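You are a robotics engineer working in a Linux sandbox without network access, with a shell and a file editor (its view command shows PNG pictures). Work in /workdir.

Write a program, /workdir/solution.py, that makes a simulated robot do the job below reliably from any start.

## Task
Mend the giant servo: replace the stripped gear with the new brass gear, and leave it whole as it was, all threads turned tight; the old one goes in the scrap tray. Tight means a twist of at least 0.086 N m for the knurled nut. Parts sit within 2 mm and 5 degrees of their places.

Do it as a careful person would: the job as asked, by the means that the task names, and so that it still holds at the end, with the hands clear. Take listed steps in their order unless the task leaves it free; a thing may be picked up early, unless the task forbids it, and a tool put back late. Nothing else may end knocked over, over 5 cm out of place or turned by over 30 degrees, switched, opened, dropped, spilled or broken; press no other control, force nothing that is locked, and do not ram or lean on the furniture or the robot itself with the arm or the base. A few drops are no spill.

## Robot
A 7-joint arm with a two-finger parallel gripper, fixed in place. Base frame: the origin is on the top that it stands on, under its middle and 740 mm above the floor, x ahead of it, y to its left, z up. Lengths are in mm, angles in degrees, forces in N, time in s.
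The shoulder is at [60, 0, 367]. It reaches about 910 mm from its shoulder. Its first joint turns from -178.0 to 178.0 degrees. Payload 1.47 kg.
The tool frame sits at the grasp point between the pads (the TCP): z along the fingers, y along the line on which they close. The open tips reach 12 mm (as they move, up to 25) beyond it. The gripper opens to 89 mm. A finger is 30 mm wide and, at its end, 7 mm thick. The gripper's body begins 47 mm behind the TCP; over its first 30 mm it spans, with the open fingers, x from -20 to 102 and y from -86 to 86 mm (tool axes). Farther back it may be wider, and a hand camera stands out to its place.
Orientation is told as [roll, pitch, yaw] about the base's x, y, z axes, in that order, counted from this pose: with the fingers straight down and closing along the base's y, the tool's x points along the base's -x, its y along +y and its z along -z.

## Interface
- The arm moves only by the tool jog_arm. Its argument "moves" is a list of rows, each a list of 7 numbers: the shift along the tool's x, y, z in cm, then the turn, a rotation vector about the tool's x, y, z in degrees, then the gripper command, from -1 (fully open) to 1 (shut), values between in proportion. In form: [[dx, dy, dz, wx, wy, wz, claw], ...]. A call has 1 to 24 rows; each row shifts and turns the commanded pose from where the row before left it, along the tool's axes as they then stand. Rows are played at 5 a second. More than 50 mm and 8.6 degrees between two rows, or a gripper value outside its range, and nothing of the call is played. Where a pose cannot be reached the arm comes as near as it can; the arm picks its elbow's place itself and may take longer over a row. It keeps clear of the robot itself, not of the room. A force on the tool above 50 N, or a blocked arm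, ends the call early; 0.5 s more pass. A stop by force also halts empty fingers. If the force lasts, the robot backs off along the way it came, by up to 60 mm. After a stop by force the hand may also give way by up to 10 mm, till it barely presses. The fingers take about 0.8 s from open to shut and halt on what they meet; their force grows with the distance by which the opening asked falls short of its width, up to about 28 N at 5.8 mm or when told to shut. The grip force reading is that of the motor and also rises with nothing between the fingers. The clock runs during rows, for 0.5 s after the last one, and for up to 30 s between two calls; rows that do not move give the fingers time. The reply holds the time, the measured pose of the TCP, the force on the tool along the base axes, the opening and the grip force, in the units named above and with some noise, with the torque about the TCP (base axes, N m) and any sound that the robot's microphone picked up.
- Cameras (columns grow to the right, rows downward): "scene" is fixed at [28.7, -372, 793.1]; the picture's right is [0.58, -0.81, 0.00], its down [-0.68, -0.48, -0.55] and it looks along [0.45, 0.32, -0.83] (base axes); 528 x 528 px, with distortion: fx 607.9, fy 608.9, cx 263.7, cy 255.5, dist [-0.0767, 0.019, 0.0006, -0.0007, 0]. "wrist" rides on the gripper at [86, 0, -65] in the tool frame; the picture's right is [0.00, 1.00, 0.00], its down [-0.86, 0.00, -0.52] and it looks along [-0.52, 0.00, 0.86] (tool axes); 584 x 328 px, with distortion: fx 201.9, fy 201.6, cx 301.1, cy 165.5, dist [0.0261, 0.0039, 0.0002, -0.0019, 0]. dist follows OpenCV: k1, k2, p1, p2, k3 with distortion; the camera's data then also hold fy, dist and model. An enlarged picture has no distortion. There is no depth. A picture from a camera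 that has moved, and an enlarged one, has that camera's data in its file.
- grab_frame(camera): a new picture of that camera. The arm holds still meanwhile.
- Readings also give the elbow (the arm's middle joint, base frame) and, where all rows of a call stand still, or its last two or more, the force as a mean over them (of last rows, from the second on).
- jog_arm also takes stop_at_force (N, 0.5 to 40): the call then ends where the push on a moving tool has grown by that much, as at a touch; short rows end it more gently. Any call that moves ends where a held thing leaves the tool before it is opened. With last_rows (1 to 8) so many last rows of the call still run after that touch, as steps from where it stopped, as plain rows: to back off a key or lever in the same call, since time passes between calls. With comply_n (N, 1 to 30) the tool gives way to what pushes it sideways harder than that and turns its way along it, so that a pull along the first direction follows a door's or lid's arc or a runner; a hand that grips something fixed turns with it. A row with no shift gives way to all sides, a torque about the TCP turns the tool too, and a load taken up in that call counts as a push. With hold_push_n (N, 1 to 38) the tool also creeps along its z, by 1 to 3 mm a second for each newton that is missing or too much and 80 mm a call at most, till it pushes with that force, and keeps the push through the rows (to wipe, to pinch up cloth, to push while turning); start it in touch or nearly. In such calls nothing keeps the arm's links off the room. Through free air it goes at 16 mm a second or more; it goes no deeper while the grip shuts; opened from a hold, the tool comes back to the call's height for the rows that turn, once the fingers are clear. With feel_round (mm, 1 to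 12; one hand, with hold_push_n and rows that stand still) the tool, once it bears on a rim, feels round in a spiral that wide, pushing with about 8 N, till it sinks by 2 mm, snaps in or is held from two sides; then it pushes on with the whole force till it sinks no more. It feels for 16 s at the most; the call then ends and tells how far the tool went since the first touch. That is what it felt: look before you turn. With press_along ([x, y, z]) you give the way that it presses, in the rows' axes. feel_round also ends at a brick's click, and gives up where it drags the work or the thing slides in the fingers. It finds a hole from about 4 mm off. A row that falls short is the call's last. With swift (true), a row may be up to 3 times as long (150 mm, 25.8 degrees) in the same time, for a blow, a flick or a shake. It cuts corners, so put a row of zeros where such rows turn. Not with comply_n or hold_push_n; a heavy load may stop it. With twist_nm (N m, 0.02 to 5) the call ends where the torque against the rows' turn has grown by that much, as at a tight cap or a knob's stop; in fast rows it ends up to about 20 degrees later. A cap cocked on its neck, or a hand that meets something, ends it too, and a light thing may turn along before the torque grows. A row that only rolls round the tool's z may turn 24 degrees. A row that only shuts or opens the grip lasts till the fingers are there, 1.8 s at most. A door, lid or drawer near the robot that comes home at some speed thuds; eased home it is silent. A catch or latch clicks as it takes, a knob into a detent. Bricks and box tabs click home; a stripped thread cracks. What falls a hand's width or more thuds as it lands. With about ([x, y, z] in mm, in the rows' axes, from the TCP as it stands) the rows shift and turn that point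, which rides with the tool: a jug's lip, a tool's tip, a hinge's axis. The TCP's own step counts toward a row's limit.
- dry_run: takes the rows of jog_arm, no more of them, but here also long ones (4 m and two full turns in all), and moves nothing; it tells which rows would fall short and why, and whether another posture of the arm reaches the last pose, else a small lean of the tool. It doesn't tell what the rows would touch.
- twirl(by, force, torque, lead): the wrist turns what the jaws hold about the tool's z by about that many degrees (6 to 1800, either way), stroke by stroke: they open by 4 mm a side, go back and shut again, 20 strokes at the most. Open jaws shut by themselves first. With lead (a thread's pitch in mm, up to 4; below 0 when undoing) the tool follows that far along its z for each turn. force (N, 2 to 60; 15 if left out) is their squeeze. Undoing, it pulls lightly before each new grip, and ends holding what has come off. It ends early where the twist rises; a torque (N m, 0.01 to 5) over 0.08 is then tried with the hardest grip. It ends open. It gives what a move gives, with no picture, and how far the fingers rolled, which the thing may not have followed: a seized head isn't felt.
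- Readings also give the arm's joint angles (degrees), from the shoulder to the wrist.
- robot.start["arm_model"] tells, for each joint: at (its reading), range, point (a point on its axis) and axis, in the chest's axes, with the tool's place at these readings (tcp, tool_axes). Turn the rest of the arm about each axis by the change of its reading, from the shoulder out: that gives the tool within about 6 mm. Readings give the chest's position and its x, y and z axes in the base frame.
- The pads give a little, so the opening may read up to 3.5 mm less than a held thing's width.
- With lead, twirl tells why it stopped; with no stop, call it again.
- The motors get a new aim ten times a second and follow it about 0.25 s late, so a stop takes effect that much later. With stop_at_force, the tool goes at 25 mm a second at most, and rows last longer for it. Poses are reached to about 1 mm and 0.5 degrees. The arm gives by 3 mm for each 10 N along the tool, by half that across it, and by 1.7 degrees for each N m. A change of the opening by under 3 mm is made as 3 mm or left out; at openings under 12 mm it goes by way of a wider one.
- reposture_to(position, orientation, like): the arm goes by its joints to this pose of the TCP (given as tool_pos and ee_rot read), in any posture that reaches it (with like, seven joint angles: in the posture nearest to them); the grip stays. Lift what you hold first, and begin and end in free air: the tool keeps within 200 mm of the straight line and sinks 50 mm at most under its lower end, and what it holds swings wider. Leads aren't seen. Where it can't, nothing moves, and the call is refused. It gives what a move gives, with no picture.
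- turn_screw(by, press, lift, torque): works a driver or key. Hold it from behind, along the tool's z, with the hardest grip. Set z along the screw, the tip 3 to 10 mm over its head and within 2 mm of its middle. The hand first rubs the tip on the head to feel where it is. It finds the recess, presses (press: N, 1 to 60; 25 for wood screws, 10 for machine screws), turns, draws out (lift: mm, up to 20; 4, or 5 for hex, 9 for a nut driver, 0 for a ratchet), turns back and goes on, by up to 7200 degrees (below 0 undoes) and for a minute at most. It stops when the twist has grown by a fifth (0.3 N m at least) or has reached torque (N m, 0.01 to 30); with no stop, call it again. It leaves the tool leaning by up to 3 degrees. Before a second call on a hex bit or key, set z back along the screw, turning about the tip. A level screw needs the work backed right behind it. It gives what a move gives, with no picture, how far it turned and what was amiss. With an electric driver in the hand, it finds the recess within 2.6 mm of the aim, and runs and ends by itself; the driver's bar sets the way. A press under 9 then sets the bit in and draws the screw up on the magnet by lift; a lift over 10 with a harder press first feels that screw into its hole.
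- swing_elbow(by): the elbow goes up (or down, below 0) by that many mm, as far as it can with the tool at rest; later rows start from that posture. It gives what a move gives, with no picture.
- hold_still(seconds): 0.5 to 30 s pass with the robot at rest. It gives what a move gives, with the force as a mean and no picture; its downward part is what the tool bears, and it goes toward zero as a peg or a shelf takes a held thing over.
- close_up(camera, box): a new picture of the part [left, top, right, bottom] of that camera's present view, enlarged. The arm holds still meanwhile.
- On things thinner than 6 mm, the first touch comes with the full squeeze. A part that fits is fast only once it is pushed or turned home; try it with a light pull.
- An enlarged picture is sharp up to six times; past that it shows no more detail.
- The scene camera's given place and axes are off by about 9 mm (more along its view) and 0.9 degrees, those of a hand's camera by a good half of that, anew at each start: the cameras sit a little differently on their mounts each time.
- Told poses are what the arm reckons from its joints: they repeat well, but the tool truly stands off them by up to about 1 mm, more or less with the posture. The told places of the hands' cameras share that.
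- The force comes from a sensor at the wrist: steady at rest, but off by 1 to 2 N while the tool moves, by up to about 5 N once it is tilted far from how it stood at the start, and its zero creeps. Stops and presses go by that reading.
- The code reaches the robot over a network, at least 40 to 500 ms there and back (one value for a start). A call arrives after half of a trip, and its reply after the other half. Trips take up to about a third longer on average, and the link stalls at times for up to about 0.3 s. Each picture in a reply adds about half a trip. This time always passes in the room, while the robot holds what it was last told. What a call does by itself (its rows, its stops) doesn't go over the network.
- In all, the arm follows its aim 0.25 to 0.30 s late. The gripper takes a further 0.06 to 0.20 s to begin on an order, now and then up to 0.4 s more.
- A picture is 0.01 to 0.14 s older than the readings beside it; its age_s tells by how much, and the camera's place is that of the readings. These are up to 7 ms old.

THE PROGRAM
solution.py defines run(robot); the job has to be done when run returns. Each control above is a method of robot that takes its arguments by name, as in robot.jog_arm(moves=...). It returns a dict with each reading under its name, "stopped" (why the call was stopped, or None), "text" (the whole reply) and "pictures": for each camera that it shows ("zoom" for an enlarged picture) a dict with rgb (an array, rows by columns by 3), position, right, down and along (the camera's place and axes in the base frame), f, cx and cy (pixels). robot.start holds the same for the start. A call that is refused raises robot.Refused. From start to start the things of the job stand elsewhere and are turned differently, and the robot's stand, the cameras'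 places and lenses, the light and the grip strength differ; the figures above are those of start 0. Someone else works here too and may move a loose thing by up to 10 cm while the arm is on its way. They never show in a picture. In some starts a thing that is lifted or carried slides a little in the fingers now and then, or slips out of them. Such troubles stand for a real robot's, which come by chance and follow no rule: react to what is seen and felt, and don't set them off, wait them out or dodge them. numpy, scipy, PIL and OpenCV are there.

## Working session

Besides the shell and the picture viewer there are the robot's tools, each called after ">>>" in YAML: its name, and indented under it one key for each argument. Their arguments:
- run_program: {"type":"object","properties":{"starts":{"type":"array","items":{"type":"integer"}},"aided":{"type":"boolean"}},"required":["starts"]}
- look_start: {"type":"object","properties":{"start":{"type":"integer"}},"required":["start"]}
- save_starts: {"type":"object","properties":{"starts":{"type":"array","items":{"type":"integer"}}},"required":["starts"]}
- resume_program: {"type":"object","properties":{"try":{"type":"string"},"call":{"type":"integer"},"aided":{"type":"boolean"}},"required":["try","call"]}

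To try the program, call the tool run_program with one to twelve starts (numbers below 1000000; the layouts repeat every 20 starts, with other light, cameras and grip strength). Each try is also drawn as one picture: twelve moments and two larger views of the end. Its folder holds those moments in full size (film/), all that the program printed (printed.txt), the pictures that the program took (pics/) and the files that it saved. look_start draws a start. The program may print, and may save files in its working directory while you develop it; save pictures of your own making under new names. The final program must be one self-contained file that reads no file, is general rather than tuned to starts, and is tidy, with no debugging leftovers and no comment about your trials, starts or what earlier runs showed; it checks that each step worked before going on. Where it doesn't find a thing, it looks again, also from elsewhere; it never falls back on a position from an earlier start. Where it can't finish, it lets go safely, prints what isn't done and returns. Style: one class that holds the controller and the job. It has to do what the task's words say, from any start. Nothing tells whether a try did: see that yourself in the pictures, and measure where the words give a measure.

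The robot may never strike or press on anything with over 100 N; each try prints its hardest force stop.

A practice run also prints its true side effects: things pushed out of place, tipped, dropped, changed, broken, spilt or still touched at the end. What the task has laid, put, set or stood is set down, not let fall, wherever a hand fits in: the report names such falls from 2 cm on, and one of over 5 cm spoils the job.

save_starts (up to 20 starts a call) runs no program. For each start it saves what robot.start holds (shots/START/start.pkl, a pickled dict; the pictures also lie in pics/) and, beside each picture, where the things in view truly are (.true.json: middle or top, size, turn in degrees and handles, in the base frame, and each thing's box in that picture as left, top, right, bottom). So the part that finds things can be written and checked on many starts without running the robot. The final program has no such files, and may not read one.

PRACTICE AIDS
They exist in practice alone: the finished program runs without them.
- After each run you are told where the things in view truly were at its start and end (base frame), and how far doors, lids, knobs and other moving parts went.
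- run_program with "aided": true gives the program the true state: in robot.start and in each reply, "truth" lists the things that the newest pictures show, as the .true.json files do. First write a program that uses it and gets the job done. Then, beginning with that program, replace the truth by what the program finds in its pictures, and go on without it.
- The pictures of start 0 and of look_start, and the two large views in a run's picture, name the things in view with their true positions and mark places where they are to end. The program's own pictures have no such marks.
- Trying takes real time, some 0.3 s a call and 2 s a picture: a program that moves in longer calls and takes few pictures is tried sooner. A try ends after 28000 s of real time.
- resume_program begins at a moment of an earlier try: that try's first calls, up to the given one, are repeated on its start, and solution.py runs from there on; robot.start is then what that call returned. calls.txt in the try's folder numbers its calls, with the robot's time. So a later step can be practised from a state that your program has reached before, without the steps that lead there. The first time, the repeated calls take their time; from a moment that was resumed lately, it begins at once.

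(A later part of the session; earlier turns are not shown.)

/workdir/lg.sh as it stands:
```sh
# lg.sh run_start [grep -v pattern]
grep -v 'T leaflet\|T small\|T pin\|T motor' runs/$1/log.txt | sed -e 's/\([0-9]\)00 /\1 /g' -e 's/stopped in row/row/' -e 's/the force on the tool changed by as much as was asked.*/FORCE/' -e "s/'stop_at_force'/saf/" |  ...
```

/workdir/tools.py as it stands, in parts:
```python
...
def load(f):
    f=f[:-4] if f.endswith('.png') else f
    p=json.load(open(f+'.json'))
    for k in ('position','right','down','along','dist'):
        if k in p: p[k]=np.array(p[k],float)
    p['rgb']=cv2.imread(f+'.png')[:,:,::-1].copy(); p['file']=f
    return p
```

>>> run_program:
  starts: [40,41,43,45]
  aided: true

```text
start 40: the program ran to its end; ended at 1481 s after 507 calls; force stops 0; side effects: none; picture: runs/027_start40/film.png
truly, at the start (base frame, mm): brass gear middle [246.0, -122.0, 16.0], turned 138.0 degrees; round servo horn middle [414.0, -52.0, 78.0], turned 0.0 degrees; gear cover middle [430.0, -52.0, 60.0], turned 0.0 degrees; knurled nut middle [414.0, -52.0, 87.0], turned 0.0 degrees; scrap tray top [325.0, 40.0, 4.0], turned 178.0 degrees; scrap tray middle [325.0, 40.0, 13.0], turned 178.0 degrees; leaflet middle [427.0, 229.0, 133.0], turned 6.0 degrees; pin board middle [241.0, -141.0, 9.0], turned -29.0 degrees; small battery light middle [730.0, -32.0, 50.0], turned 98.0 degrees
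truly, at the end (base frame, mm): motor gear middle [446.0, -52.0, 54.0], turned 0.0 degrees; brass gear middle [501.0, -134.0, 8.0], turned 148.0 degrees; output gear middle [603.0, -26.0, 16.0], turned -88.0 degrees; round servo horn middle [537.0, 9.0, 4.0], turned 109.0 degrees; gear cover middle [518.0, -47.0, 20.0], turned -162.0 degrees; knurled nut middle [574.0, -123.0, 6.0], turned -90.0 degrees; stripped gear middle [599.0, 49.0, 8.0], turned -138.0 degrees; scrap tray top [325.0, 40.0, 4.0], turned 178.0 degrees; small battery light middle [730.0, -32.0, 50.0], turned 98.0 degrees; scrap tray middle [325.0, 40.0, 13.0], turned 178.0 degrees; pin board middle [241.0, -141.0, 9.0], turned -29.0 degrees; leaflet middle [422.0, 221.0, 133.0], turned 3.0 degrees

start 41: the program ran to its end; ended at 3280 s after 1557 calls; force stops 2, the hardest at 68 N; side effects: none; picture: runs/027_start41/film.png
truly, at the start (base frame, mm): brass gear middle [507.0, -7.0, 8.0], turned 156.0 degrees; round servo horn middle [464.0, -102.0, 78.0], turned 0.0 degrees; gear cover middle [480.0, -102.0, 60.0], turned 0.0 degrees; knurled nut middle [464.0, -102.0, 87.0], turned 0.0 degrees; scrap tray top [480.0, 98.0, 4.0], turned 0.0 degrees; leaflet middle [560.0, 270.0, 133.0], turned -3.0 degrees; scrap tray middle [480.0, 98.0, 13.0], turned 0.0 degrees
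truly, at the end (base frame, mm): motor gear middle [496.0, -102.0, 54.0], turned 0.0 degrees; brass gear middle [492.0, -9.0, 9.0], turned 164.0 degrees; output gear middle [574.0, -91.0, 13.0], turned -27.0 degrees; round servo horn middle [577.0, 4.0, 4.0], turned 102.0 degrees; gear cover middle [303.0, 78.0, 14.0], turned 157.0 degrees; knurled nut middle [512.0, -6.0, 7.0], turned -164.0 degrees; stripped gear middle [398.0, 9.0, 8.0], turned 145.0 degrees; scrap tray top [480.0, 100.0, 4.0], turned 1.0 degrees; pin board middle [270.0, -92.0, 9.0], turned 0.0 degrees; scrap tray middle [480.0, 100.0, 13.0], turned 1.0 degrees; small battery light middle [780.0, -82.0, 50.0], turned 98.0 degrees; leaflet middle [560.0, 270.0, 133.0], turned -3.0 degrees

start 43: the program ran to its end; ended at 1553 s after 632 calls; force stops 0; side effects: none; picture: runs/027_start43/film.png
truly, at the start (base frame, mm): brass gear middle [345.0, -299.0, 8.0], turned -89.0 degrees; round servo horn middle [414.0, -152.0, 78.0], turned 0.0 degrees; gear cover middle [430.0, -152.0, 60.0], turned 0.0 degrees; knurled nut middle [414.0, -152.0, 87.0], turned 0.0 degrees; scrap tray top [430.0, 48.0, 4.0], turned 0.0 degrees; scrap tray middle [430.0, 48.0, 13.0], turned 0.0 degrees; leaflet middle [390.0, 217.0, 133.0], turned -1.0 degrees; small battery light middle [730.0, -132.0, 50.0], turned 98.0 degrees; pin board middle [220.0, -142.0, 9.0], turned 0.0 degrees
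truly, at the end (base frame, mm): motor gear middle [446.0, -152.0, 54.0], turned 0.0 degrees; brass gear middle [546.0, -155.0, 8.0], turned 54.0 degrees; output gear middle [526.0, 130.0, 13.0], turned 25.0 degrees; round servo horn middle [433.0, -219.0, 4.0], turned 100.0 degrees; gear cover middle [571.0, -250.0, 14.0], turned -10.0 degrees; knurled nut middle [548.0, -93.0, 6.0], turned -100.0 degrees; stripped gear middle [584.0, -38.0, 8.0], turned -105.0 degrees; scrap tray top [430.0, 48.0, 4.0], turned 0.0 degrees; small battery light middle [731.0, -132.0, 50.0], turned 98.0 degrees; scrap tray middle [430.0, 48.0, 13.0], turned 0.0 degrees; pin board middle [220.0, -142.0, 9.0], turned 0.0 degrees; leaflet middle [386.0, 241.0, 133.0], turned 1.0 degrees

start 45: the program ran to its end; ended at 1722 s after 559 calls; force stops 0; side effects: none; picture: runs/027_start45/film.png
truly, at the start (base frame, mm): brass gear middle [495.0, -21.0, 8.0], turned -89.0 degrees; round servo horn middle [414.0, -102.0, 78.0], turned 0.0 degrees; gear cover middle [430.0, -102.0, 60.0], turned 0.0 degrees; knurled nut middle [414.0, -102.0, 87.0], turned 0.0 degrees; scrap tray top [430.0, 98.0, 4.0], turned 0.0 degrees; pin board middle [220.0, -92.0, 9.0], turned 0.0 degrees
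truly, at the end (base frame, mm): motor gear middle [446.0, -102.0, 54.0], turned 0.0 degrees; brass gear middle [383.0, -15.0, 8.0], turned -23.0 degrees; output gear middle [615.0, -91.0, 16.0], turned -179.0 degrees; round servo horn middle [572.0, 17.0, 4.0], turned 143.0 degrees; gear cover middle [472.0, -44.0, 14.0], turned 171.0 degrees; knurled nut middle [529.0, -152.0, 6.0], turned -76.0 degrees; stripped gear middle [324.0, -1.0, 8.0], turned -164.0 degrees; scrap tray top [430.0, 98.0, 4.0], turned 0.0 degrees; scrap tray middle [430.0, 98.0, 13.0], turned 0.0 degrees; pin board middle [220.0, -92.0, 9.0], turned 0.0 degrees; leaflet middle [417.0, 261.0, 133.0], turned -1.0 degrees; small battery light middle [730.0, -82.0, 50.0], turned 98.0 degrees
```

```bash
cd /workdir; for s in 40 43 45; do echo == $s; grep 'FOUND\|RESULT\|SETBACK\|set down' runs/027_start$s/log.txt | sed -e 's/\([0-9]\)00 /\1 /g' | cut -c1-170; done
```

```text
== 40
FOUND knurled nut [413.65, -52.25, 88.5] 0.0 truth ([414.0, -52.0, 87.0], 0.0, 0)
FOUND knurled nut [506.48, -149.14, 8.6] 90.0 truth ([508.0, -149.0, 7.0], -64.0, 90)
set down [571.77 -125.15 3.31 | -17.7 t31.9] lean 68.0 landing 25.162 [6.9, 69.7, 4.2, 76.6, -59.2, 87.7, 151.3]
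FOUND knurled nut [572.22, -123.15, 5.5] 0.0 truth ([574.0, -123.0, 6.0], -90.0, 0)
RESULT knurled nut spills 1 passes 1 truth ([574.0, -123.0, 6.0], -90.0, 0)
FOUND horn [413.14, -52.35, 78.6] 0.0 truth ([414.0, -52.0, 78.0], 0.0, 0)
FOUND horn [525.43, 36.04, 5.0] 180.0 truth ([527.0, 36.0, 4.0], -97.0, 180)
set down [552.31 51.69 26.07 | -69.5 t84.1] lean 68.0 landing 25.097 [-52.3, 95.3, 60.0, 68.6, -16.0, 84.7, -119.9]
FOUND horn [559.84, 58.6, 16.9] 90.0 truth ([561.0, 59.0, 16.0], 17.0, 90)
set down [526.13 7.82 13.38 | -90.6 t62.5] lean -28.0 landing 30.096 [-24.2, 56.5, 30.7, 91.5, -26.5, 69.1, 17.2]
FOUND horn [535.66, 8.75, 4.0] 0.0 truth ([537.0, 9.0, 4.0], 109.0, 0)
RESULT horn spills 1 passes 2 truth ([537.0, 9.0, 4.0], 109.0, 0)
FOUND gear cover [428.89, -52.43, 59.7] 0.0 truth ([430.0, -52.0, 60.0], 0.0, 0)
FOUND gear cover [514.34, -59.78, 20.0] 90.0 truth ([516.0, -60.0, 20.0], -177.0, 90)
SETBACK the gear cover could not be gripped
FOUND gear cover [514.31, -59.78, 20.0] 90.0 truth ([516.0, -60.0, 20.0], -177.0, 90)
SETBACK the gear cover could not be gripped
FOUND gear cover [513.87, -60.18, 20.0] 90.0 truth ([516.0, -60.0, 20.0], -177.0, 90)
SETBACK the gear cover could not be gripped
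FOUND gear cover [514.2, -59.78, 21.0] 90.0 truth ([516.0, -60.0, 20.0], -177.0, 90)
SETBACK the gear cover could not be gripped
FOUND gear cover [514.57, -59.78, 20.0] 90.0 truth ([516.0, -60.0, 20.0], -177.0, 90)
SETBACK the gear cover could not be gripped
FOUND gear cover [258.68, 45.89, 17.0] 90.0 truth ([516.0, -60.0, 20.0], -177.0, 90)
SETBACK the gear cover could not be gripped
FOUND gear cover [285.48, 52.22, 11.5] 180.0 truth ([516.0, -60.0, 20.0], -177.0, 90)
SETBACK the gear cover could not be gripped
FOUND gear cover [304.88, 12.66, 18.0] 90.0 truth ([516.0, -60.0, 20.0], -177.0, 90)
SETBACK the gear cover could not be gripped
RESULT gear cover spills 1 passes 0 truth ([516.0, -60.0, 20.0], -177.0, 90)
FOUND output gear [413.64, -52.5, 65.5] 0.0 truth ([414.0, -52.0, 65.0], 3.0, 0)
FOUND output gear [577.95, -37.43, 15.05] 58.0 truth ([579.0, -37.0, 13.0], -152.0, 58)
set down [601.10 -28.68 0.47 | 163.2 t0.2] lean 57.9 landing 30.266 [-162.5, -75.2, 126.6, 98.0, 108.0, 103.2, -151.6]
FOUND output gear [602.46, -27.15, 15.5] 0.0 truth ([603.0, -26.0, 16.0], -88.0, 0)
RESULT output gear spills 1 passes 1 truth ([603.0, -26.0, 16.0], -88.0, 0)
FOUND stripped gear [430.03, -52.81, 57.6] 0.0 truth ([431.0, -52.0, 57.0], 0.0, 0)
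FOUND stripped gear [493.07, -195.37, 10.59] 32.0 truth ([494.0, -194.0, 9.0], -180.0, 33)
set down [597.61 47.21 2.56 | 162.5 t0.2] lean 31.9 landing 30.216 [-126.9, -84.3, 108.3, 110.5, 115.3, 92.3, -132.9]
FOUND stripped gear [598.87, 48.67, 8.0] 0.0 truth ([599.0, 49.0, 8.0], -138.0, 0)
RESULT stripped gear spills 1 passes 1 truth ([599.0, 49.0, 8.0], -138.0, 0)
FOUND brass gear [245.87, -122.01, 15.0] 0.0 truth ([246.0, -122.0, 16.0], 138.0, 0)
FOUND brass gear [540.63, -75.61, 10.24] 133.0 truth ([542.0, -75.0, 8.0], 1.0, 133)
set down [496.39 -138.46 10.39 | -129.6 t88.8] lean 68.0 landing 25.151 [-56.1, 71.9, 22.4, 78.4, 23.7, 84.1, -145.6]
FOUND brass gear [497.31, -130.1, 12.1] 90.0 truth ([498.0, -130.0, 10.0], 136.0, 90)
set down [500.23 -135.04 1.81 | -177.0 t22.2] lean 68.0 landing 25.192 [-56.3, 72.0, 22.7, 78.7, 23.4, 83.6, -145.4]
FOUND brass gear [500.33, -135.07, 8.0] 0.0 truth ([501.0, -134.0, 8.0], 148.0, 0)
RESULT brass gear spills 1 passes 2 truth ([501.0, -134.0, 8.0], 148.0, 0)
== 43
FOUND knurled nut [413.88, -152.87, 88.1] 0.0 truth ([414.0, -152.0, 87.0], 0.0, 0)
FOUND knurled nut [342.04, -19.99, 8.6] 90.0 truth ([342.0, -19.0, 7.0], -6.0, 90)
set down [546.36 -92.91 3.81 | -30.1 t28.0] lean 68.0 landing 24.997 [-135.9, -92.6, 124.0, 67.7, 11.5, 86.1, 123.3]
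FOUND knurled nut [546.17, -96.18, 12.5] 0.0 truth ([548.0, -93.0, 6.0], -100.0, 0)
RESULT knurled nut spills 1 passes 1 truth ([548.0, -93.0, 6.0], -100.0, 0)
FOUND horn [413.95, -152.46, 78.6] 0.0 truth ([414.0, -152.0, 78.0], 0.0, 0)
FOUND horn [513.34, 4.18, 4.0] 0.0 truth ([514.0, 5.0, 4.0], 104.0, 0)
SETBACK the horn could not be gripped
FOUND horn [513.02, 5.01, 4.0] 0.0 truth ([514.0, 5.0, 4.0], 104.0, 0)
FOUND horn [515.08, -15.18, 5.0] 180.0 truth ([516.0, -15.0, 4.0], 151.0, 180)
set down [587.96 -39.32 109.22 | 63.0 t91.8] lean 68.0 landing 26.928 [-131.6, -93.5, 104.5, 60.4, 29.3, 96.7, 112.3]
FOUND horn [581.04, -77.71, 6.0] 180.0 truth ([582.0, -77.0, 4.0], 29.0, 180)
set down [574.31 -54.10 27.85 | -124.7 t84.0] lean 68.0 landing 25.186 [-144.1, -104.6, 107.5, 37.5, 27.1, 104.5, 121.8]
FOUND horn [570.36, -83.28, 6.0] 180.0 truth ([571.0, -83.0, 4.0], 128.0, 180)
set down [581.35 -236.24 27.21 | 87.9 t84.0] lean 68.0 landing 25.174 [-130.8, -102.6, 113.4, 88.6, 23.6, 50.9, 102.5]
FOUND horn [574.16, -263.16, 6.0] 180.0 truth ([575.0, -263.0, 4.0], -23.0, 180)
SETBACK the horn slipped out of the fingers
FOUND horn [431.89, -219.67, 4.0] 0.0 truth ([433.0, -219.0, 4.0], 100.0, 0)
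RESULT horn spills 2 passes 3 truth ([433.0, -219.0, 4.0], 100.0, 0)
FOUND gear cover [429.35, -152.08, 59.3] 0.0 truth ([430.0, -152.0, 60.0], 0.0, 0)
FOUND gear cover [507.84, -162.77, 20.5] 0.0 truth ([504.0, -162.0, 17.0], 91.0, 11)
FOUND gear cover [515.11, -163.5, 13.5] 180.0 truth ([515.0, -164.0, 13.0], 94.0, 177)
set down [586.42 -244.31 25.99 | -10.8 t112.2] lean 68.0 landing 35.134 [-130.1, -102.4, 112.9, 93.9, 25.6, 47.1, 99.5]
FOUND gear cover [570.75, -243.67, 18.0] 90.0 truth ([571.0, -243.0, 17.0], -13.0, 90)
set down [556.41 -184.61 16.25 | -90.4 t61.8] lean -28.0 landing 34.157 [-165.0, -78.2, 122.8, 70.2, 45.9, 85.4, -40.7]
FOUND gear cover [538.23, -200.09, 18.0] 90.0 truth ([539.0, -200.0, 17.0], -90.0, 90)
set down [554.67 -246.55 6.91 | -10.1 t21.9] lean 68.0 landing 28.152 [-130.5, -103.4, 113.0, 92.7, 26.1, 47.4, 99.7]
FOUND gear cover [570.41, -250.55, 13.5] 0.0 truth ([571.0, -250.0, 14.0], -10.0, 0)
RESULT gear cover spills 2 passes 3 truth ([571.0, -250.0, 14.0], -10.0, 0)
FOUND output gear [413.68, -152.63, 65.1] 0.0 truth ([414.0, -152.0, 65.0], 0.0, 0)
SETBACK the output gear was not found
RESULT output gear spills 1 passes 0 truth ([526.0, 130.0, 13.0], 25.0, 59)
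FOUND stripped gear [429.68, -152.7, 56.0] 0.0 truth ([431.0, -152.0, 57.0], 0.0, 0)
FOUND stripped gear [652.93, -175.0, 9.24] 133.0 truth ([653.0, -174.0, 8.0], -131.0, 133)
set down [581.33 -40.60 7.60 | -31.0 t64.6] lean 68.0 landing 25.257 [35.3, 105.5, -74.5, 35.7, 28.3, 105.9, 121.4]
FOUND stripped gear [583.68, -37.84, 8.0] 0.0 truth ([584.0, -38.0, 8.0], -105.0, 0)
RESULT stripped gear spills 1 passes 1 truth ([584.0, -38.0, 8.0], -105.0, 0)
FOUND brass gear [345.83, -299.67, 8.0] 0.0 truth ([345.0, -299.0, 8.0], -89.0, 0)
FOUND brass gear [232.6, -248.6, 11.1] 90.0 truth ([233.0, -248.0, 10.0], 179.0, 90)
set down [538.99 -154.56 12.36 | -89.6 t62.0] lean -28.0 landing 30.107 [13.6, 65.3, -39.4, 81.0, 29.4, 74.1, -31.0]
FOUND brass gear [544.24, -155.28, 8.0] 0.0 truth ([546.0, -155.0, 8.0], 54.0, 0)
RESULT brass gear spills 1 passes 1 truth ([546.0, -155.0, 8.0], 54.0, 0)
== 45
FOUND knurled nut [412.68, -101.42, 87.3] 0.0 truth ([414.0, -102.0, 87.0], 0.0, 0)
FOUND knurled nut [322.71, -249.35, 8.6] 90.0 truth ([323.0, -250.0, 7.0], 40.0, 90)
set down [526.06 -149.95 13.26 | -90.1 t62.2] lean -28.0 landing 30.084 [-21.8, 54.0, 9.0, 87.0, -15.2, 67.6, -4.7]
FOUND knurled nut [527.76, -151.8, 5.5] 0.0 truth ([529.0, -152.0, 6.0], -76.0, 0)
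RESULT knurled nut spills 1 passes 1 truth ([529.0, -152.0, 6.0], -76.0, 0)
FOUND horn [413.33, -101.37, 78.2] 0.0 truth ([414.0, -102.0, 78.0], 0.0, 0)
FOUND horn [540.23, -22.69, 4.0] 0.0 truth ([541.0, -24.0, 4.0], 102.0, 0)
SETBACK the horn is not where it was seen
FOUND horn [560.68, -99.16, 4.0] 0.0 truth ([562.0, -100.0, 4.0], 101.0, 0)
FOUND horn [534.05, -50.98, 4.0] 0.0 truth ([535.0, -51.0, 4.0], -165.0, 0)
FOUND horn [546.03, -63.88, 6.0] 180.0 truth ([547.0, -64.0, 4.0], 138.0, 180)
set down [567.92 26.75 26.88 | -76.5 t84.1] lean 68.0 landing 25.227 [-54.3, 92.7, 56.6, 69.4, -10.5, 81.0, -120.9]
FOUND horn [572.82, 31.26, 17.9] 90.0 truth ([574.0, 31.0, 16.0], -165.0, 90)
set down [570.95 17.58 4.15 | -163.8 t21.3] lean 68.0 landing 24.956 [-53.9, 92.7, 56.0, 68.8, -9.5, 81.4, -121.8]
FOUND horn [571.17, 18.14, 4.0] 0.0 truth ([572.0, 17.0, 4.0], 143.0, 0)
RESULT horn spills 3 passes 2 truth ([572.0, 17.0, 4.0], 143.0, 0)
FOUND gear cover [428.63, -101.35, 58.5] 0.0 truth ([430.0, -102.0, 60.0], 0.0, 0)
FOUND gear cover [474.15, -44.08, 18.5] 0.0 truth ([476.0, -41.0, 18.0], 167.0, 18)
SETBACK the gear cover could not be gripped
FOUND gear cover [474.05, -45.62, 13.5] 0.0 truth ([477.0, -44.0, 17.0], 164.0, 14)
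SETBACK the gear cover could not be gripped
FOUND gear cover [474.04, -45.68, 13.5] 0.0 truth ([477.0, -44.0, 17.0], 164.0, 14)
SETBACK the gear cover could not be gripped
FOUND gear cover [475.3, -46.08, 17.5] 0.0 truth ([477.0, -44.0, 17.0], 165.0, 14)
SETBACK the gear cover could not be gripped
FOUND gear cover [473.71, -46.12, 20.5] 0.0 truth ([477.0, -44.0, 16.0], 164.0, 11)
SETBACK the gear cover could not be gripped
SETBACK the gear cover was not found
RESULT gear cover spills 1 passes 0 truth ([477.0, -44.0, 16.0], 164.0, 11)
FOUND output gear [413.58, -101.53, 64.7] 0.0 truth ([414.0, -102.0, 65.0], 0.0, 0)
FOUND output gear [638.5, -71.16, 14.05] 58.0 truth ([639.0, -72.0, 13.0], 14.0, 55)
set down [614.06 -91.03 0.68 | 156.4 t0.2] lean 57.9 landing 30.430 [94.0, -102.1, -110.8, 96.6, -41.8, 47.4, -86.7]
FOUND output gear [614.33, -90.1, 15.5] 0.0 truth ([615.0, -91.0, 16.0], -179.0, 0)
RESULT output gear spills 1 passes 1 truth ([615.0, -91.0, 16.0], -179.0, 0)
FOUND stripped gear [430.94, -101.3, 57.6] 0.0 truth ([431.0, -102.0, 57.0], 0.0, 0)
FOUND stripped gear [565.79, -112.39, 10.59] 32.0 truth ([567.0, -113.0, 9.0], 126.0, 32)
set down [322.58 -0.58 1.80 | 176.5 t0.4] lean 31.9 landing 30.245 [71.8, -65.5, -126.8, 153.7, -73.9, 33.4, -70.8]
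FOUND stripped gear [323.59, -0.03, 8.0] 0.0 truth ([324.0, -1.0, 8.0], -164.0, 0)
RESULT stripped gear spills 1 passes 1 truth ([324.0, -1.0, 8.0], -164.0, 0)
FOUND brass gear [497.53, -19.42, 10.59] 32.0 truth ([498.0, -20.0, 9.0], -84.0, 35)
set down [531.95 -92.10 7.64 | -105.5 t9.9] lean -28.0 landing 30.096 [135.1, -70.1, -128.6, 83.6, -50.7, 83.2, 19.6]
FOUND brass gear [536.24, -92.7, 9.59] 32.0 truth ([536.0, -94.0, 9.0], -139.0, 32)
set down [382.48 -13.93 1.65 | 176.4 t0.3] lean 32.3 landing 30.248 [75.3, -76.9, -120.6, 142.9, -72.2, 43.5, -69.3]
FOUND brass gear [383.26, -14.06, 8.0] 0.0 truth ([383.0, -15.0, 8.0], -23.0, 0)
RESULT brass gear spills 0 passes 2 truth ([383.0, -15.0, 8.0], -23.0, 0)
```

```bash
cd /workdir; grep 'FOUND\|RESULT\|SETBACK\|set down\|^plan\|above 50\|blocked' runs/027_start41/log.txt | sed -e 's/\([0-9]\)00 /\1 /g' | cut -c1-175 | head -70; for s in 40 41 43 45; do echo == $s; grep -n 'T leaflet' runs/027_start$s/log.txt | head -5; done
```

```text
FOUND knurled nut [464.57, -102.32, 87.7] 0.0 truth ([464.0, -102.0, 87.0], 0.0, 0)
FOUND knurled nut [443.39, -96.61, 15.6] 90.0 truth ([512.0, -6.0, 7.0], -164.0, 90)
plan [448.87 -96.22 15.60 | -86.0 t90.0] hand [433.97 -95.60 35.10 | -8.0 t180.0] middle in hand [-8.0, -0.0, 19.5] gap 28.531 cost 9.106
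SETBACK the knurled nut could not be gripped
FOUND knurled nut [471.55, -113.48, 17.6] 90.0 truth ([512.0, -6.0, 7.0], -164.0, 90)
plan [471.55 -118.98 17.60 | 180.0 t90.0] hand [479.55 -111.98 37.10 | 180.0 t180.0] middle in hand [-8.0, 0.0, 19.5] gap 26.0 cost 13.552
SETBACK the knurled nut could not be gripped
FOUND knurled nut [222.27, -37.63, 17.6] 90.0 truth ([512.0, -6.0, 7.0], -164.0, 90)
plan [227.58 -39.05 17.60 | -105.0 t90.0] hand [213.09 -35.17 37.10 | -15.0 t180.0] middle in hand [-8.0, 0.0, 19.5] gap 27.2 cost 1.492
SETBACK the knurled nut could not be gripped
FOUND knurled nut [216.57, -39.05, 13.6] 90.0 truth ([512.0, -6.0, 7.0], -164.0, 90)
plan [211.26 -37.63 13.60 | 75.0 t90.0] hand [225.74 -37.37 33.10 | -165.0 t180.0] middle in hand [-8.0, 0.0, 19.5] gap 29.164 cost 1.566
SETBACK the knurled nut could not be gripped
FOUND knurled nut [410.4, -117.02, 9.6] 90.0 truth ([512.0, -6.0, 7.0], -164.0, 90)
plan [415.90 -117.02 9.60 | -90.0 t90.0] hand [400.90 -117.02 29.10 | -0.0 t180.0] middle in hand [-8.0, 0.0, 19.5] gap 27.2 cost 3.362
SETBACK the knurled nut could not be gripped
FOUND knurled nut [451.0, -115.38, 7.6] 90.0 truth ([512.0, -6.0, 7.0], -164.0, 90)
plan [451.00 -120.88 7.60 | 180.0 t90.0] hand [445.06 -119.23 27.10 | 42.0 t180.0] middle in hand [-8.0, -0.0, 19.5] gap 29.497 cost 15.004
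SETBACK the knurled nut could not be gripped
FOUND knurled nut [478.13, -113.92, 8.6] 90.0 truth ([512.0, -6.0, 7.0], -164.0, 90)
plan [478.13 -119.42 8.60 | 180.0 t90.0] hand [486.13 -112.42 28.10 | 180.0 t180.0] middle in hand [-8.0, 0.0, 19.5] gap 26.0 cost 16.249
SETBACK the knurled nut could not be gripped
SETBACK the knurled nut was not found
RESULT knurled nut spills 1 passes 0 truth ([512.0, -6.0, 7.0], -164.0, 90)
FOUND horn [464.39, -102.99, 78.6] 0.0 truth ([464.0, -102.0, 78.0], -17.0, 0)
FOUND horn [568.47, 62.76, 5.0] 180.0 truth ([568.0, 63.0, 4.0], -85.0, 180)
plan [568.47 62.76 9.00 | -180.0 t180.0] hand [567.96 62.98 31.62 | 156.0 t152.0] middle in hand [13.69, 0.0, 24.56] gap 43.626 cost 0.420
set down [593.99 52.08 25.71 | -75.0 t84.2] lean 68.0 landing 25.168 [129.3, -103.6, -108.8, 59.8, -25.5, 86.5, -113.2]
FOUND horn [603.45, 59.91, 16.9] 90.0 truth ([603.0, 61.0, 15.0], 21.0, 90)
plan [605.02 56.23 16.90 | -157.0 t90.0] hand [605.99 53.93 36.40 | 113.0 t180.0] middle in hand [-8.0, 0.0, 19.5] gap 43.8 cost 0.885
set down [564.95 4.57 13.05 | -89.1 t61.9] lean -28.0 landing 30.069 [149.8, -69.5, -134.1, 77.6, -41.8, 81.3, 22.9]
FOUND horn [577.53, 3.45, 6.0] 0.0 truth ([577.0, 4.0, 4.0], 102.0, 0)
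RESULT horn spills 1 passes 2 truth ([577.0, 4.0, 4.0], 102.0, 0)
FOUND gear cover [479.55, -102.43, 58.9] 0.0 truth ([480.0, -102.0, 60.0], 0.0, 0)
FOUND gear cover [421.56, 3.58, 18.0] 90.0 truth ([421.0, 4.0, 17.0], -7.0, 90)
plan [406.93 18.56 18.00 | -5.5 t90.0] hand [422.42 12.54 37.50 | -95.5 t180.0] middle in hand [-8.0, 0.0, 19.5] gap 74.0 cost 1.121
set down [293.13 45.48 16.30 | -89.2 t62.0] lean -28.0 landing 34.185 [118.1, -45.9, -124.2, 145.1, -51.4, 53.6, 42.1]
FOUND gear cover [274.05, 28.61, 18.0] 90.0 truth ([273.0, 30.0, 17.0], -89.0, 90)
plan [287.55 44.61 18.00 | -90.0 t90.0] hand [267.05 28.61 37.50 | -0.0 t180.0] middle in hand [-8.0, -0.0, 19.5] gap 74.0 cost 0.224
set down [317.38 68.56 6.73 | 157.2 t22.0] lean 68.0 landing 32.137 [67.3, -73.2, -145.0, 159.7, -10.6, 16.3, -134.8]
FOUND gear cover [303.93, 76.52, 13.5] 0.0 truth ([303.0, 78.0, 14.0], 157.0, 0)
RESULT gear cover spills 1 passes 2 truth ([303.0, 78.0, 14.0], 157.0, 0)
FOUND output gear [464.67, -102.25, 65.5] 0.0 truth ([464.0, -102.0, 65.0], -19.0, 0)
FOUND output gear [498.75, 30.66, 11.82] 119.0 truth ([499.0, 31.0, 11.0], -44.0, 119)
plan [510.93 36.60 19.33 | 116.0 t119.0] hand [499.84 23.49 32.33 | 86.0 t180.0] middle in hand [-8.0, 0.0, 19.5] gap 43.020 cost 1.558
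set down [626.60 74.79 10.41 | -152.7 t76.4] lean 68.0 landing 27.093 [-21.6, 68.8, 10.1, 79.5, 59.6, 72.0, -145.3]
FOUND output gear [634.43, 78.69, 15.05] 58.0 truth ([635.0, 80.0, 13.0], 142.0, 55)
plan [624.08 70.60 6.83 | 128.0 t58.0] hand [626.73 72.67 33.43 | 38.0 t180.0] middle in hand [-8.0, -0.0, 19.5] gap 36.4 cost 1.042
set down [589.92 -90.13 4.57 | -90.3 t30.1] lean -28.0 landing 30.107 [10.1, 68.2, -29.7, 66.9, 23.7, 79.5, -20.0]
FOUND output gear [575.2, -79.52, 14.05] 58.0 truth ([575.0, -79.0, 13.0], -60.0, 58)
plan [587.01 -85.29 5.83 | -116.0 t58.0] hand [583.99 -83.81 32.43 | 154.0 t180.0] middle in hand [-8.0, 0.0, 19.5] gap 36.4 cost 1.012
set down [590.59 -90.34 3.97 | -89.4 t30.5] lean -28.0 landing 30.090 [10.4, 67.9, -29.8, 67.4, 23.3, 79.1, -19.8]
FOUND output gear [575.54, -91.37, 14.05] 58.0 truth ([575.0, -91.0, 13.0], -27.0, 58)
plan [588.65 -90.46 5.83 | -86.0 t58.0] hand [585.29 -90.69 32.43 | -176.0 t180.0] middle in hand [-8.0, -0.0, 19.5] gap 36.4 cost 0.966
set down [579.39 -89.34 4.15 | -90.0 t30.3] lean -28.0 landing 30.082 [11.0, 65.6, -29.2, 72.1, 22.8, 77.0, -20.4]
FOUND output gear [565.41, -90.33, 14.05] 58.0 truth ([565.0, -90.0, 13.0], -28.0, 58)
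plan [578.52 -89.42 5.83 | -86.0 t58.0] hand [575.17 -89.65 32.43 | -176.0 t180.0] middle in hand [-8.0, 0.0, 19.5] gap 36.4 cost 0.941
set down [590.26 -89.80 3.93 | -89.7 t30.8] lean -28.0 landing 30.037 [9.1, 67.0, -27.4, 68.0, 21.3, 78.1, -19.0]
FOUND output gear [575.58, -89.87, 14.05] 58.0 truth ([575.0, -90.0, 13.0], -29.0, 58)
plan [588.70 -88.95 5.83 | -86.0 t58.0] hand [585.34 -89.19 32.43 | -176.0 t180.0] middle in hand [-8.0, 0.0, 19.5] gap 36.4 cost 0.966
set down [591.13 -89.87 4.18 | -89.8 t29.7] lean -28.0 landing 30.080 [7.8, 67.1, -25.7, 66.9, 19.7, 78.9, -18.2]
FOUND output gear [575.98, -89.37, 14.05] 58.0 truth ([576.0, -89.0, 13.0], -32.0, 58)
plan [589.13 -89.37 5.83 | -90.0 t58.0] hand [585.76 -89.37 32.43 | 180.0 t180.0] middle in hand [-8.0, 0.0, 19.5] gap 36.4 cost 0.982
set down [590.28 -89.86 4.54 | -90.1 t30.1] lean -28.0 landing 30.069 [7.2, 66.2, -24.1, 68.0, 18.2, 77.7, -17.5]
FOUND output gear [576.13, -90.47, 14.05] 58.0 truth ([576.0, -91.0, 13.0], -29.0, 58)
plan [589.25 -89.55 5.83 | -86.0 t58.0] hand [585.89 -89.79 32.43 | -176.0 t180.0] middle in hand [-8.0, 0.0, 19.5] gap 36.4 cost 0.996
set down [588.90 -90.28 4.23 | -89.6 t30.2] lean -28.0 landing 30.069 [6.8, 66.1, -23.7, 68.0, 17.9, 77.8, -17.3]
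RESULT output gear spills 1 passes 8 truth ([574.0, -91.0, 13.0], -27.0, 58)
FOUND stripped gear [481.55, -102.07, 57.6] 0.0 truth ([481.0, -102.0, 57.0], 0.0, 0)
FOUND stripped gear [577.81, -164.84, 9.0] 180.0 truth ([578.0, -164.0, 8.0], -101.0, 180)
== 40
6:        T leaflet [427.0, 229.0, 133.0] 6.000 0
677:        T leaflet [418.0, 226.0, 140.0] 5.000 2
679:        T leaflet [417.0, 226.0, 140.0] 4.000 2
682:        T leaflet [422.0, 221.0, 133.0] 3.000 0
== 41
5:        T leaflet [560.0, 270.0, 133.0] -3.000 0
== 43
6:        T leaflet [390.0, 217.0, 133.0] -1.000 0
244:        T leaflet [388.0, 217.0, 136.0] -1.000 1
248:        T leaflet [387.0, 215.0, 133.0] -1.000 0
331:        T leaflet [390.0, 212.0, 133.0] -1.000 0
334:        T leaflet [391.0, 215.0, 133.0] -1.000 0
== 45
8:        T leaflet [417.0, 261.0, 133.0] -1.000 0
```

```bash
cd /workdir; f() { sed -n "$2" runs/027_start$1/log.txt | sed -e 's/\([0-9]\)00 /\1 /g' -e 's/stopped in row/row/' -e 's/the force on the tool changed by as much as was asked.*/FORCE/' -e "s/'stop_at_force'/saf/" | grep -v 'T small\|T pin\|T scrap\|T motor\|stands' | cut -c1-200; }; f 40 668,684p; echo; f 43 232,250p; echo;  f 43 322,334p; echo; n=$(grep -n 'set down \[587.96' runs/027_start43/log.txt | cut -d: -f1); f 43 $((n-6)),$((n+2))p; grep -h 'examine3' runs/027_start4[01]/log.txt | cut -c1-130 | head -40
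```

```text
    #402 1228.5 jog 1  [526.3, -102.2, 134.9] [-0.2, 0.1, -89.9] F [-0.6, -0.4, 0.7] Tz 0.010 gap 32.3 0.1 J7 -150.7   
    #403 close_up wrist real 1923 
examine stripped gear [512.12 -115.99 0.00 | 52.3 t0.0] -0.0 lie [542.63 -93.27 0.80 | -120.0 t32.0] -0.068
    #404 1233.9 jog 6  [525.4, -102.3, 299.9] [-0.1, 0.0, -90.0] F [-0.5, -0.3, 0.8] Tz 0.010 gap 32.3 0.0 J7 -151.6   
    #405 1236.8 jog 11  [486.7, -102.4, 299.6] [0.0, 0.3, -180.0] F [-0.7, -0.3, 0.7] Tz 0.010 gap 32.3 0.0 J7 -66.9   
    #406 grab_frame wrist real 1933 
spots [1.08, 534.52, -57.02] [0.76, 492.52, -193.52] [0.39, 440.02, -82.52] [0.17, 380.02, -79.52] [0.16, 248.02, -15.02] [0.14, 252.52, -201.02]
    #407 1239.3 jog 5  [535.4, -57.0, 136.5] [-0.3, 0.0, 179.9] F [-0.6, -0.4, 0.8] Tz 0.010 gap 32.3 0.1 J7 -55.2   
        T leaflet [418.0, 226.0, 140.0] 5.0 2
    #408 close_up wrist real 1936 
        T leaflet [417.0, 226.0, 140.0] 4.0 2
examine stripped gear [539.04 -46.75 0.00 | 4.3 t0.0] 0.172 lie [536.84 -64.14 1.80 | 120.0 t32.0] 0.036
    #409 1243.8 jog 4  [493.7, -193.2, 134.4] [-0.1, -0.2, -179.8] F [-0.4, -0.4, 0.7] Tz 0.010 gap 32.3 0.0 J7 -72.7   
        T leaflet [422.0, 221.0, 133.0] 3.0 0
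    #410 close_up wrist real 1945 
examine stripped gear [499.47 -192.97 7.00 | -2.9 t0.0] 0.657 lie [491.04 -197.24 7.80 | 120.0 t32.0] 0.407

spots [0.78, 512.52, 8.19] [0.04, 236.52, 146.19]
    #140 229.9 jog 5  [512.3, 8.1, 134.8] [0.3, 0.0, 179.4] F [0.1, 0.0, 0.0] Tz -0.010 gap 43.9 0.0 J7 -48.2   
    #141 close_up wrist real 4 
examine horn [513.34 4.18 0.00 | 13.8 t0.0] 0.914 lie [514.32 4.19 2.00 | -0.0 t0.0] 1.147
FOUND horn [513.34, 4.18, 4.0] 0.0 truth ([514.0, 5.0, 4.0], 104.0, 0)
=== pick horn
    #142 grab_frame wrist real 406 
plan [513.34 4.18 0.00 | 13.8 t0.0] hand [513.34 4.18 26.50 | 133.9 t180.0] middle in hand [0.0, 0.0, 21.0] gap 43.8 cost 0.072
    #143 234.7 jog 6  [513.8, 4.6, 135.3] [0.3, -0.2, 133.7] F [0.1, 0.3, 0.0] Tz -0.020 gap 43.9 0.0 J7 -2.9   
    #144 236.2 jog 4  [516.4, 7.5, 48.6] [-0.7, -0.3, 133.8] F [0.0, 0.0, 0.0] Tz 0.0 gap 43.9 0.0 J7 -2.9   
        T leaflet [388.0, 217.0, 136.0] -1.0 1
    #145 close_up wrist real 411 
near [512.88 5.06 0.00 | 13.8 t0.0] 0.883
    #146 238.2 jog 4 {saf: 4} [518.4, 9.5, 48.1] [-1.5, -0.4, 133.7] F [0.0, 0.2, 0.0] Tz -0.020 gap 43.9 0.1 J7 -3.5  row 3: the arm was blocked (upper arm on something outside); the commanded pose i
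        T leaflet [387.0, 215.0, 133.0] -1.0 0
    #147 239.5 jog 3  [517.7, 9.6, 134.9] [-1.5, -0.2, 133.7] F [-0.2, 0.1, -0.1] Tz -0.010 gap 43.9 0.0 J7 -3.0   
SETBACK the horn could not be gripped

    #189 316.9 jog 8  [607.8, 2.2, 135.0] [-0.2, 0.1, 59.9] F [-0.5, 0.4, -0.1] Tz 0.0 gap 31.2 27.7 J7 78.7   
        T round servo horn [601.0, -10.0, 110.0] 86.0 151
    #190 grab_frame wrist real 527 
        T round servo horn [601.0, -11.0, 110.0] 86.0 151
spot [586.46 -33.67 135.00 | 59.8 t180.0] 0.021
    #191 320.2 jog 2  [586.7, -33.4, 135.3] [-0.2, 0.1, 59.6] F [0.1, 0.2, -0.1] Tz -0.010 gap 31.2 27.1 J7 73.5   
        T round servo horn [580.0, -45.0, 110.0] 86.0 151
    #192 323.6 jog 9  [592.6, -25.0, 145.4] [-0.8, 61.5, 59.7] F [-0.1, 0.1, 0.1] Tz 0.010 gap 31.2 28.2 J7 106.3  row 9: the arm was blocked (forearm on something outside); the commanded pose is now 
        T round servo horn [578.0, -50.0, 145.0] 151.0 90
        T leaflet [390.0, 212.0, 133.0] -1.0 0
    #193 327.3 jog 23 {saf: 4} [600.2, -18.3, 109.5] [-2.6, 59.9, 58.5] F [-0.1, -0.2, 0.1] Tz -0.010 gap 31.2 27.9 J7 112.3  row 12: the arm was blocked (forearm on something outside); the commanded 
        T round servo horn [586.0, -43.0, 109.0] 148.0 92
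        T leaflet [391.0, 215.0, 133.0] -1.0 0

    #192 323.6 jog 9  [592.6, -25.0, 145.4] [-0.8, 61.5, 59.7] F [-0.1, 0.1, 0.1] Tz 0.010 gap 31.2 28.2 J7 106.3  row 9: the arm was blocked (forearm on something outside); the commanded pose is now 
        T round servo horn [578.0, -50.0, 145.0] 151.0 90
        T leaflet [390.0, 212.0, 133.0] -1.0 0
    #193 327.3 jog 23 {saf: 4} [600.2, -18.3, 109.5] [-2.6, 59.9, 58.5] F [-0.1, -0.2, 0.1] Tz -0.010 gap 31.2 27.9 J7 112.3  row 12: the arm was blocked (forearm on something outside); the commanded 
        T round servo horn [586.0, -43.0, 109.0] 148.0 92
        T leaflet [391.0, 215.0, 133.0] -1.0 0
set down [587.96 -39.32 109.22 | 63.0 t91.8] lean 68.0 landing 26.928 [-131.6, -93.5, 104.5, 60.4, 29.3, 96.7, 112.3]
    #194 328.5 jog 1  [600.3, -18.1, 109.6] [-2.6, 59.9, 58.5] F [-0.02, -0.04, 0.32] Tz 0.010 gap 43.7 0.0 J7 112.3 {'heard': 'thud'}  
        T round servo horn [582.0, -77.0, 4.0] 29.0 180
examine3 knurled nut [511.42 -146.73 8.60 | -64.0 t90.0] [505.13, -149.8, 8.6] 0.432 [179.8, -89.8, -0.0]
examine3 horn [525.43 36.04 9.00 | -180.0 t180.0] [525.43, 36.04, 3.5] 1.177 [135.0, 44.8, -45.0]
examine3 horn [560.88 54.73 16.90 | -165.0 t90.0] [559.45, 60.05, 16.9] 0.900 [67.7, 157.9, -22.0]
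examine3 gear cover [529.86 -45.73 20.00 | -178.0 t90.0] [514.31, -58.78, 20.0] 0.458 [179.9, 89.9, -0.1]
examine3 gear cover [529.83 -45.73 20.00 | -178.0 t90.0] [514.27, -58.78, 20.0] 0.430 [92.2, -178.1, -87.8]
examine3 gear cover [528.89 -45.60 20.00 | -176.0 t90.0] [513.8, -59.18, 20.0] 0.430 [92.2, -177.4, -88.0]
examine3 gear cover [529.72 -45.73 21.00 | -178.0 t90.0] [514.17, -58.78, 21.0] 0.419 [94.2, -176.0, -86.0]
examine3 gear cover [530.09 -45.73 20.00 | -178.0 t90.0] [514.53, -58.78, 20.0] 0.422 [92.1, -177.9, -88.0]
examine3 gear cover [531.25 -45.73 21.00 | -178.0 t90.0] [515.7, -58.78, 21.0] 0.411 [92.0, -178.0, -88.1]
examine3 gear cover [530.06 -46.53 21.00 | -178.0 t90.0] [514.51, -59.58, 21.0] 0.444 [-179.8, 90.1, 0.3]
examine3 gear cover [457.95 -51.93 36.00 | -0.0 t180.0] [441.95, -51.93, 23.5] 0.209 [45.2, -179.7, -89.6]
examine3 gear cover [272.73 61.41 17.00 | -92.0 t90.0] [259.68, 45.86, 17.0] 0.456 [-89.8, -122.5, -125.5]
examine3 gear cover [284.92 36.23 25.00 | -92.0 t180.0] [285.48, 52.22, 12.5] 0.368 [-125.4, -35.1, 54.8]
examine3 gear cover [320.40 -1.39 18.00 | 178.0 t90.0] [304.85, 11.66, 18.0] 0.417 [43.2, 133.0, -136.7]
examine3 output gear [545.52 -50.29 3.00 | -0.0 t0.0] [545.52, -50.29, 16.4] -0.058 [-135.3, -0.3, 90.1]
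examine3 output gear [564.84 -36.52 6.83 | 86.0 t58.0] [576.17, -37.31, 13.93] 0.567 [180.0, -44.8, 45.1]
examine3 stripped gear [489.55 -197.74 3.80 | 124.0 t32.0] [492.57, -195.7, 9.63] 0.412 [-179.8, -89.8, 45.2]
examine3 brass gear [545.89 -73.05 15.70 | 116.0 t133.0] [541.37, -75.25, 11.01] 0.537 [-179.9, -45.1, 45.3]
examine3 brass gear [491.66 -135.76 12.10 | 135.0 t90.0] [496.52, -130.9, 12.1] 0.645 [-87.3, -177.4, 92.8]
examine3 knurled nut [454.90 -85.64 13.60 | 8.0 t90.0] [455.87, -92.57, 13.6] 0.097 [-179.9, -89.6, 0.2]
examine3 knurled nut [461.82 -118.87 6.60 | -172.0 t90.0] [460.84, -111.93, 6.6] 0.098 [0.3, -134.9, 135.3]
examine3 knurled nut [529.94 -64.31 8.60 | -176.0 t90.0] [529.45, -57.32, 8.6] 0.119 [0.3, 90.3, -179.8]
examine3 knurled nut [533.47 -108.90 13.60 | 94.0 t90.0] [540.45, -108.42, 13.6] 0.061 [98.3, -171.7, -81.5]
examine3 knurled nut [472.29 -115.09 13.60 | -8.0 t90.0] [471.32, -122.02, 13.6] 0.094 [-89.7, -180.0, 45.0]
examine3 knurled nut [443.80 -109.83 9.60 | -41.0 t90.0] [439.21, -115.11, 9.6] 0.098 [-44.9, -135.0, 135.0]
examine3 knurled nut [448.87 -96.22 15.60 | -86.0 t90.0] [441.89, -96.71, 15.6] 0.152 [90.4, -179.8, -89.9]
examine3 knurled nut [464.80 -114.24 12.60 | -12.0 t90.0] [463.34, -121.09, 12.6] 0.048 [-89.9, -179.7, 89.9]
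examine3 knurled nut [470.56 -75.30 12.60 | 180.0 t90.0] [470.56, -68.3, 12.6] 0.085 [90.0, -179.6, -89.8]
examine3 knurled nut [422.86 -72.42 9.00 | -180.0 t180.0] [422.86, -72.42, 2.0] 0.088 [-179.8, -89.8, 0.2]
examine3 knurled nut [439.29 -96.78 14.60 | -165.0 t90.0] [437.48, -90.02, 14.6] 0.066 [0.2, 135.2, -134.7]
examine3 knurled nut [423.08 -72.60 -2.00 | -0.0 t0.0] [423.08, -72.6, 5.0] 0.035 [179.3, -90.5, -0.8]
examine3 knurled nut [471.55 -118.98 17.60 | 180.0 t90.0] [471.55, -111.98, 17.6] 0.309 [-179.5, -89.6, 0.3]
examine3 knurled nut [471.36 -133.31 5.60 | 101.0 t90.0] [478.23, -131.98, 5.6] 0.044 [180.0, -90.1, -0.2]
examine3 knurled nut [469.42 -120.79 13.60 | 176.0 t90.0] [469.91, -113.8, 13.6] 0.121 [-179.6, -89.5, 45.7]
examine3 knurled nut [444.11 -107.35 8.60 | -7.0 t90.0] [443.25, -114.3, 8.6] 0.083 [0.4, -134.7, 135.3]
examine3 knurled nut [466.53 -131.23 9.60 | 86.0 t90.0] [473.51, -131.72, 9.6] 0.005 [-44.7, -134.8, 135.2]
examine3 knurled nut [489.01 -73.41 0.00 | -0.0 t0.0] [489.01, -73.41, 7.0] -0.031 [135.3, -89.6, 0.4]
examine3 knurled nut [439.31 -104.10 16.60 | -75.0 t90.0] [432.55, -105.91, 16.6] 0.010 [-89.7, 0.3, 135.5]
examine3 knurled nut [450.18 -68.86 15.60 | 180.0 t90.0] [450.18, -61.86, 15.6] 0.013 [135.5, -89.5, 0.3]
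examine3 knurled nut [422.71 -73.02 9.00 | -180.0 t180.0] [422.71, -73.02, 2.0] 0.063 [0.3, 90.3, -179.6]
```

```bash
cd /workdir; n=$(grep -n 'FOUND output gear' runs/027_start43/log.txt | head -1 | cut -d: -f1); sed -n "$n,\$p" runs/027_start43/log.txt | grep 'spots\|T output\|grab_frame\|SETBACK' | sed -e 's/\([0-9]\)00 /\1 /g' | cut -c1-190 | head -24; python3 - <<'EOF'
import pickle,numpy as np
for s in range(20):
    d=pickle.load(open(f'/workdir/shots/{s}/start.pkl','rb')); print(s,d['joint angles'],d['elbow'][2])
print(d['arm_model'])
EOF
ls runs/027_start43/pics | head -5
```

```text
        T output gear [414.0, -152.0, 65.0] 0.0 1
        T output gear [414.0, -152.0, 109.0] 0.0 1
        T output gear [414.0, -151.0, 123.0] 0.0 1
        T output gear [515.0, -44.0, 123.0] 90.0 1
        T output gear [516.0, -33.0, 135.0] 89.0 63
        T output gear [526.0, 130.0, 13.0] 25.0 59
    #425 grab_frame wrist real 1561 
spots [0.25, 236.34, 41.58] [0.24, 486.84, -118.92] [0.23, 252.84, -147.42] [0.17, 392.34, -121.92] [0.15, 480.84, -327.42] [0.14, 398.34, -172.92]
    #434 grab_frame wrist real 1605 
spots [0.24, 431.34, -117.42] [0.21, 479.34, -123.42] [0.18, 692.34, -106.92] [0.14, 704.34, -166.92] [0.09, 435.84, -177.42] [0.08, 437.34, -337.92]
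    #454 grab_frame wrist real 1715 
spots [0.28, 423.84, -126.42] [0.24, 480.84, -124.92] [0.23, 372.84, -180.42] [0.18, 374.34, -123.42] [0.17, 480.84, -180.42] [0.13, 699.84, -169.92]
    #471 grab_frame wrist real 1809 
spots [0.45, 393.84, -178.92] [0.36, 549.84, -237.42] [0.31, 476.34, -178.92] [0.15, 434.34, -3.42] [0.14, 702.84, -171.42] [0.13, 695.34, -114.42]
    #493 grab_frame wrist real 1923 
spots [0.39, 701.34, -39.42] [0.32, 672.84, -238.92] [0.26, 372.84, -181.92] [0.18, 714.84, -249.42] [0.13, 696.84, -114.42] [0.13, 372.84, -123.42]
    #502 grab_frame wrist real 1962 
spots [0.3, 425.34, -126.42] [0.16, 485.34, -123.42] [0.14, 149.34, -258.42] [0.12, 485.34, -181.92] [0.11, 377.34, -178.92] [0.1, 426.84, -177.42]
SETBACK the output gear was not found
RESULT output gear spills 1 passes 0 truth ([526.0, 130.0, 13.0], 25.0, 59)
    #537 grab_frame wrist real 2093 
spots [0.83, 587.0, -257.33] [0.44, 267.5, -266.33] [0.33, 269.0, -89.33] [0.24, 489.5, -185.33] [0.23, 491.0, -119.33] [0.19, 455.0, -123.83]
    #551 grab_frame wrist real 2148 
spots [0.75, 594.5, -263.33] [0.72, 653.0, -177.83] [0.31, 753.5, -167.33] [0.24, 450.5, -186.83] [0.24, 711.5, -168.83] [0.24, 489.5, -186.83]
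0 [-23.4, -9.5, -12.5, 125.0, -2.2, 64.2, 145.3] 663.8
1 [65.7, -62.3, -47.2, 134.2, -40.8, 96.1, -146.2] 534.9
2 [65.0, 1.4, 6.8, 120.9, -0.2, 57.7, -108.1] 659.0
3 [-47.8, -11.7, 10.6, 130.6, 2.4, 60.9, 141.4] 664.1
4 [-97.6, -52.5, 65.4, 123.5, 46.4, 86.6, 131.9] 563.0
5 [74.1, -22.9, -40.1, 125.8, -15.2, 72.7, -139.1] 653.0
6 [-50.9, -11.4, 24.9, 126.6, 5.3, 63.9, 151.1] 663.8
7 [-49.7, -17.6, 6.9, 137.1, 2.4, 60.4, 135.8] 662.0
8 [94.7, -41.3, -61.8, 120.4, -35.8, 83.6, -135.2] 603.8
9 [85.0, -37.6, -69.4, 130.9, -37.5, 69.1, -144.2] 611.1
10 [-104.1, -53.5, 67.9, 126.1, 48.5, 84.0, 124.6] 557.1
11 [92.8, -42.9, -63.4, 122.8, -37.8, 81.7, -136.6] 598.0
12 [-45.0, -11.9, 12.5, 127.5, 2.8, 64.2, 146.0] 664.3
13 [-132.1, -5.9, -0.9, 123.3, -0.1, 62.6, 47.1] 664.1
14 [-56.3, -24.6, 4.4, 148.3, 2.2, 56.3, 126.5] 654.8
15 [-41.6, 3.2, -3.3, 113.9, 0.2, 62.9, 134.9] 656.9
16 [73.2, -39.6, -60.4, 133.5, -35.5, 72.4, -148.3] 609.1
17 [86.5, -37.8, -68.6, 130.3, -37.4, 70.1, -142.6] 610.1
18 [-51.3, 3.1, -0.4, 110.9, 0.0, 66.0, 128.3] 657.0
19 [77.6, -37.1, -72.1, 132.8, -38.9, 66.0, -152.2] 610.0
{'at': [77.56, -37.12, -72.1, 132.83, -38.94, 66.04, -152.23], 'range': [[-175.0, 175.0], [-116.0, 118.0], [-175.0, 175.0], [-3.0, 181.0], [-175.0, 175.0], [-95.0, 178.0], [-175.0, 175.0]], 'point': [[60.0, 0.0, 0.0], [60.0, 0.0, 0.0], [21.9, -172.7, 233.7], [73.5, -170.9, 243.4], [394.8, -56.7, 159.4], [394.8, -56.7, 159.4], [462.0, -21.3, 62.5]], 'axis': [[0.0, 0.0, 1.0], [-0.9765, 0.2154, 0.0], [-0.13, -0.5893, 0.7974], [-0.1367, 0.8072, 0.5743], [0.8086, 0.4258, -0.406], [-0.466, 0.8848, -0.0001], [0.0002, 0.0, -1.0]], 'slides': [False, False, False, False, False, False, False], 'tcp': [462.1, -21.3, -87.3], 'tool_axes': [[-1.0, -0.0001, -0.0002], [-0.0001, 1.0, 0.0], [0.0002, 0.0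, -1.0]]}
000_scene.json
000_scene.png
000_wrist.json
000_wrist.png
003_zoom.json
```

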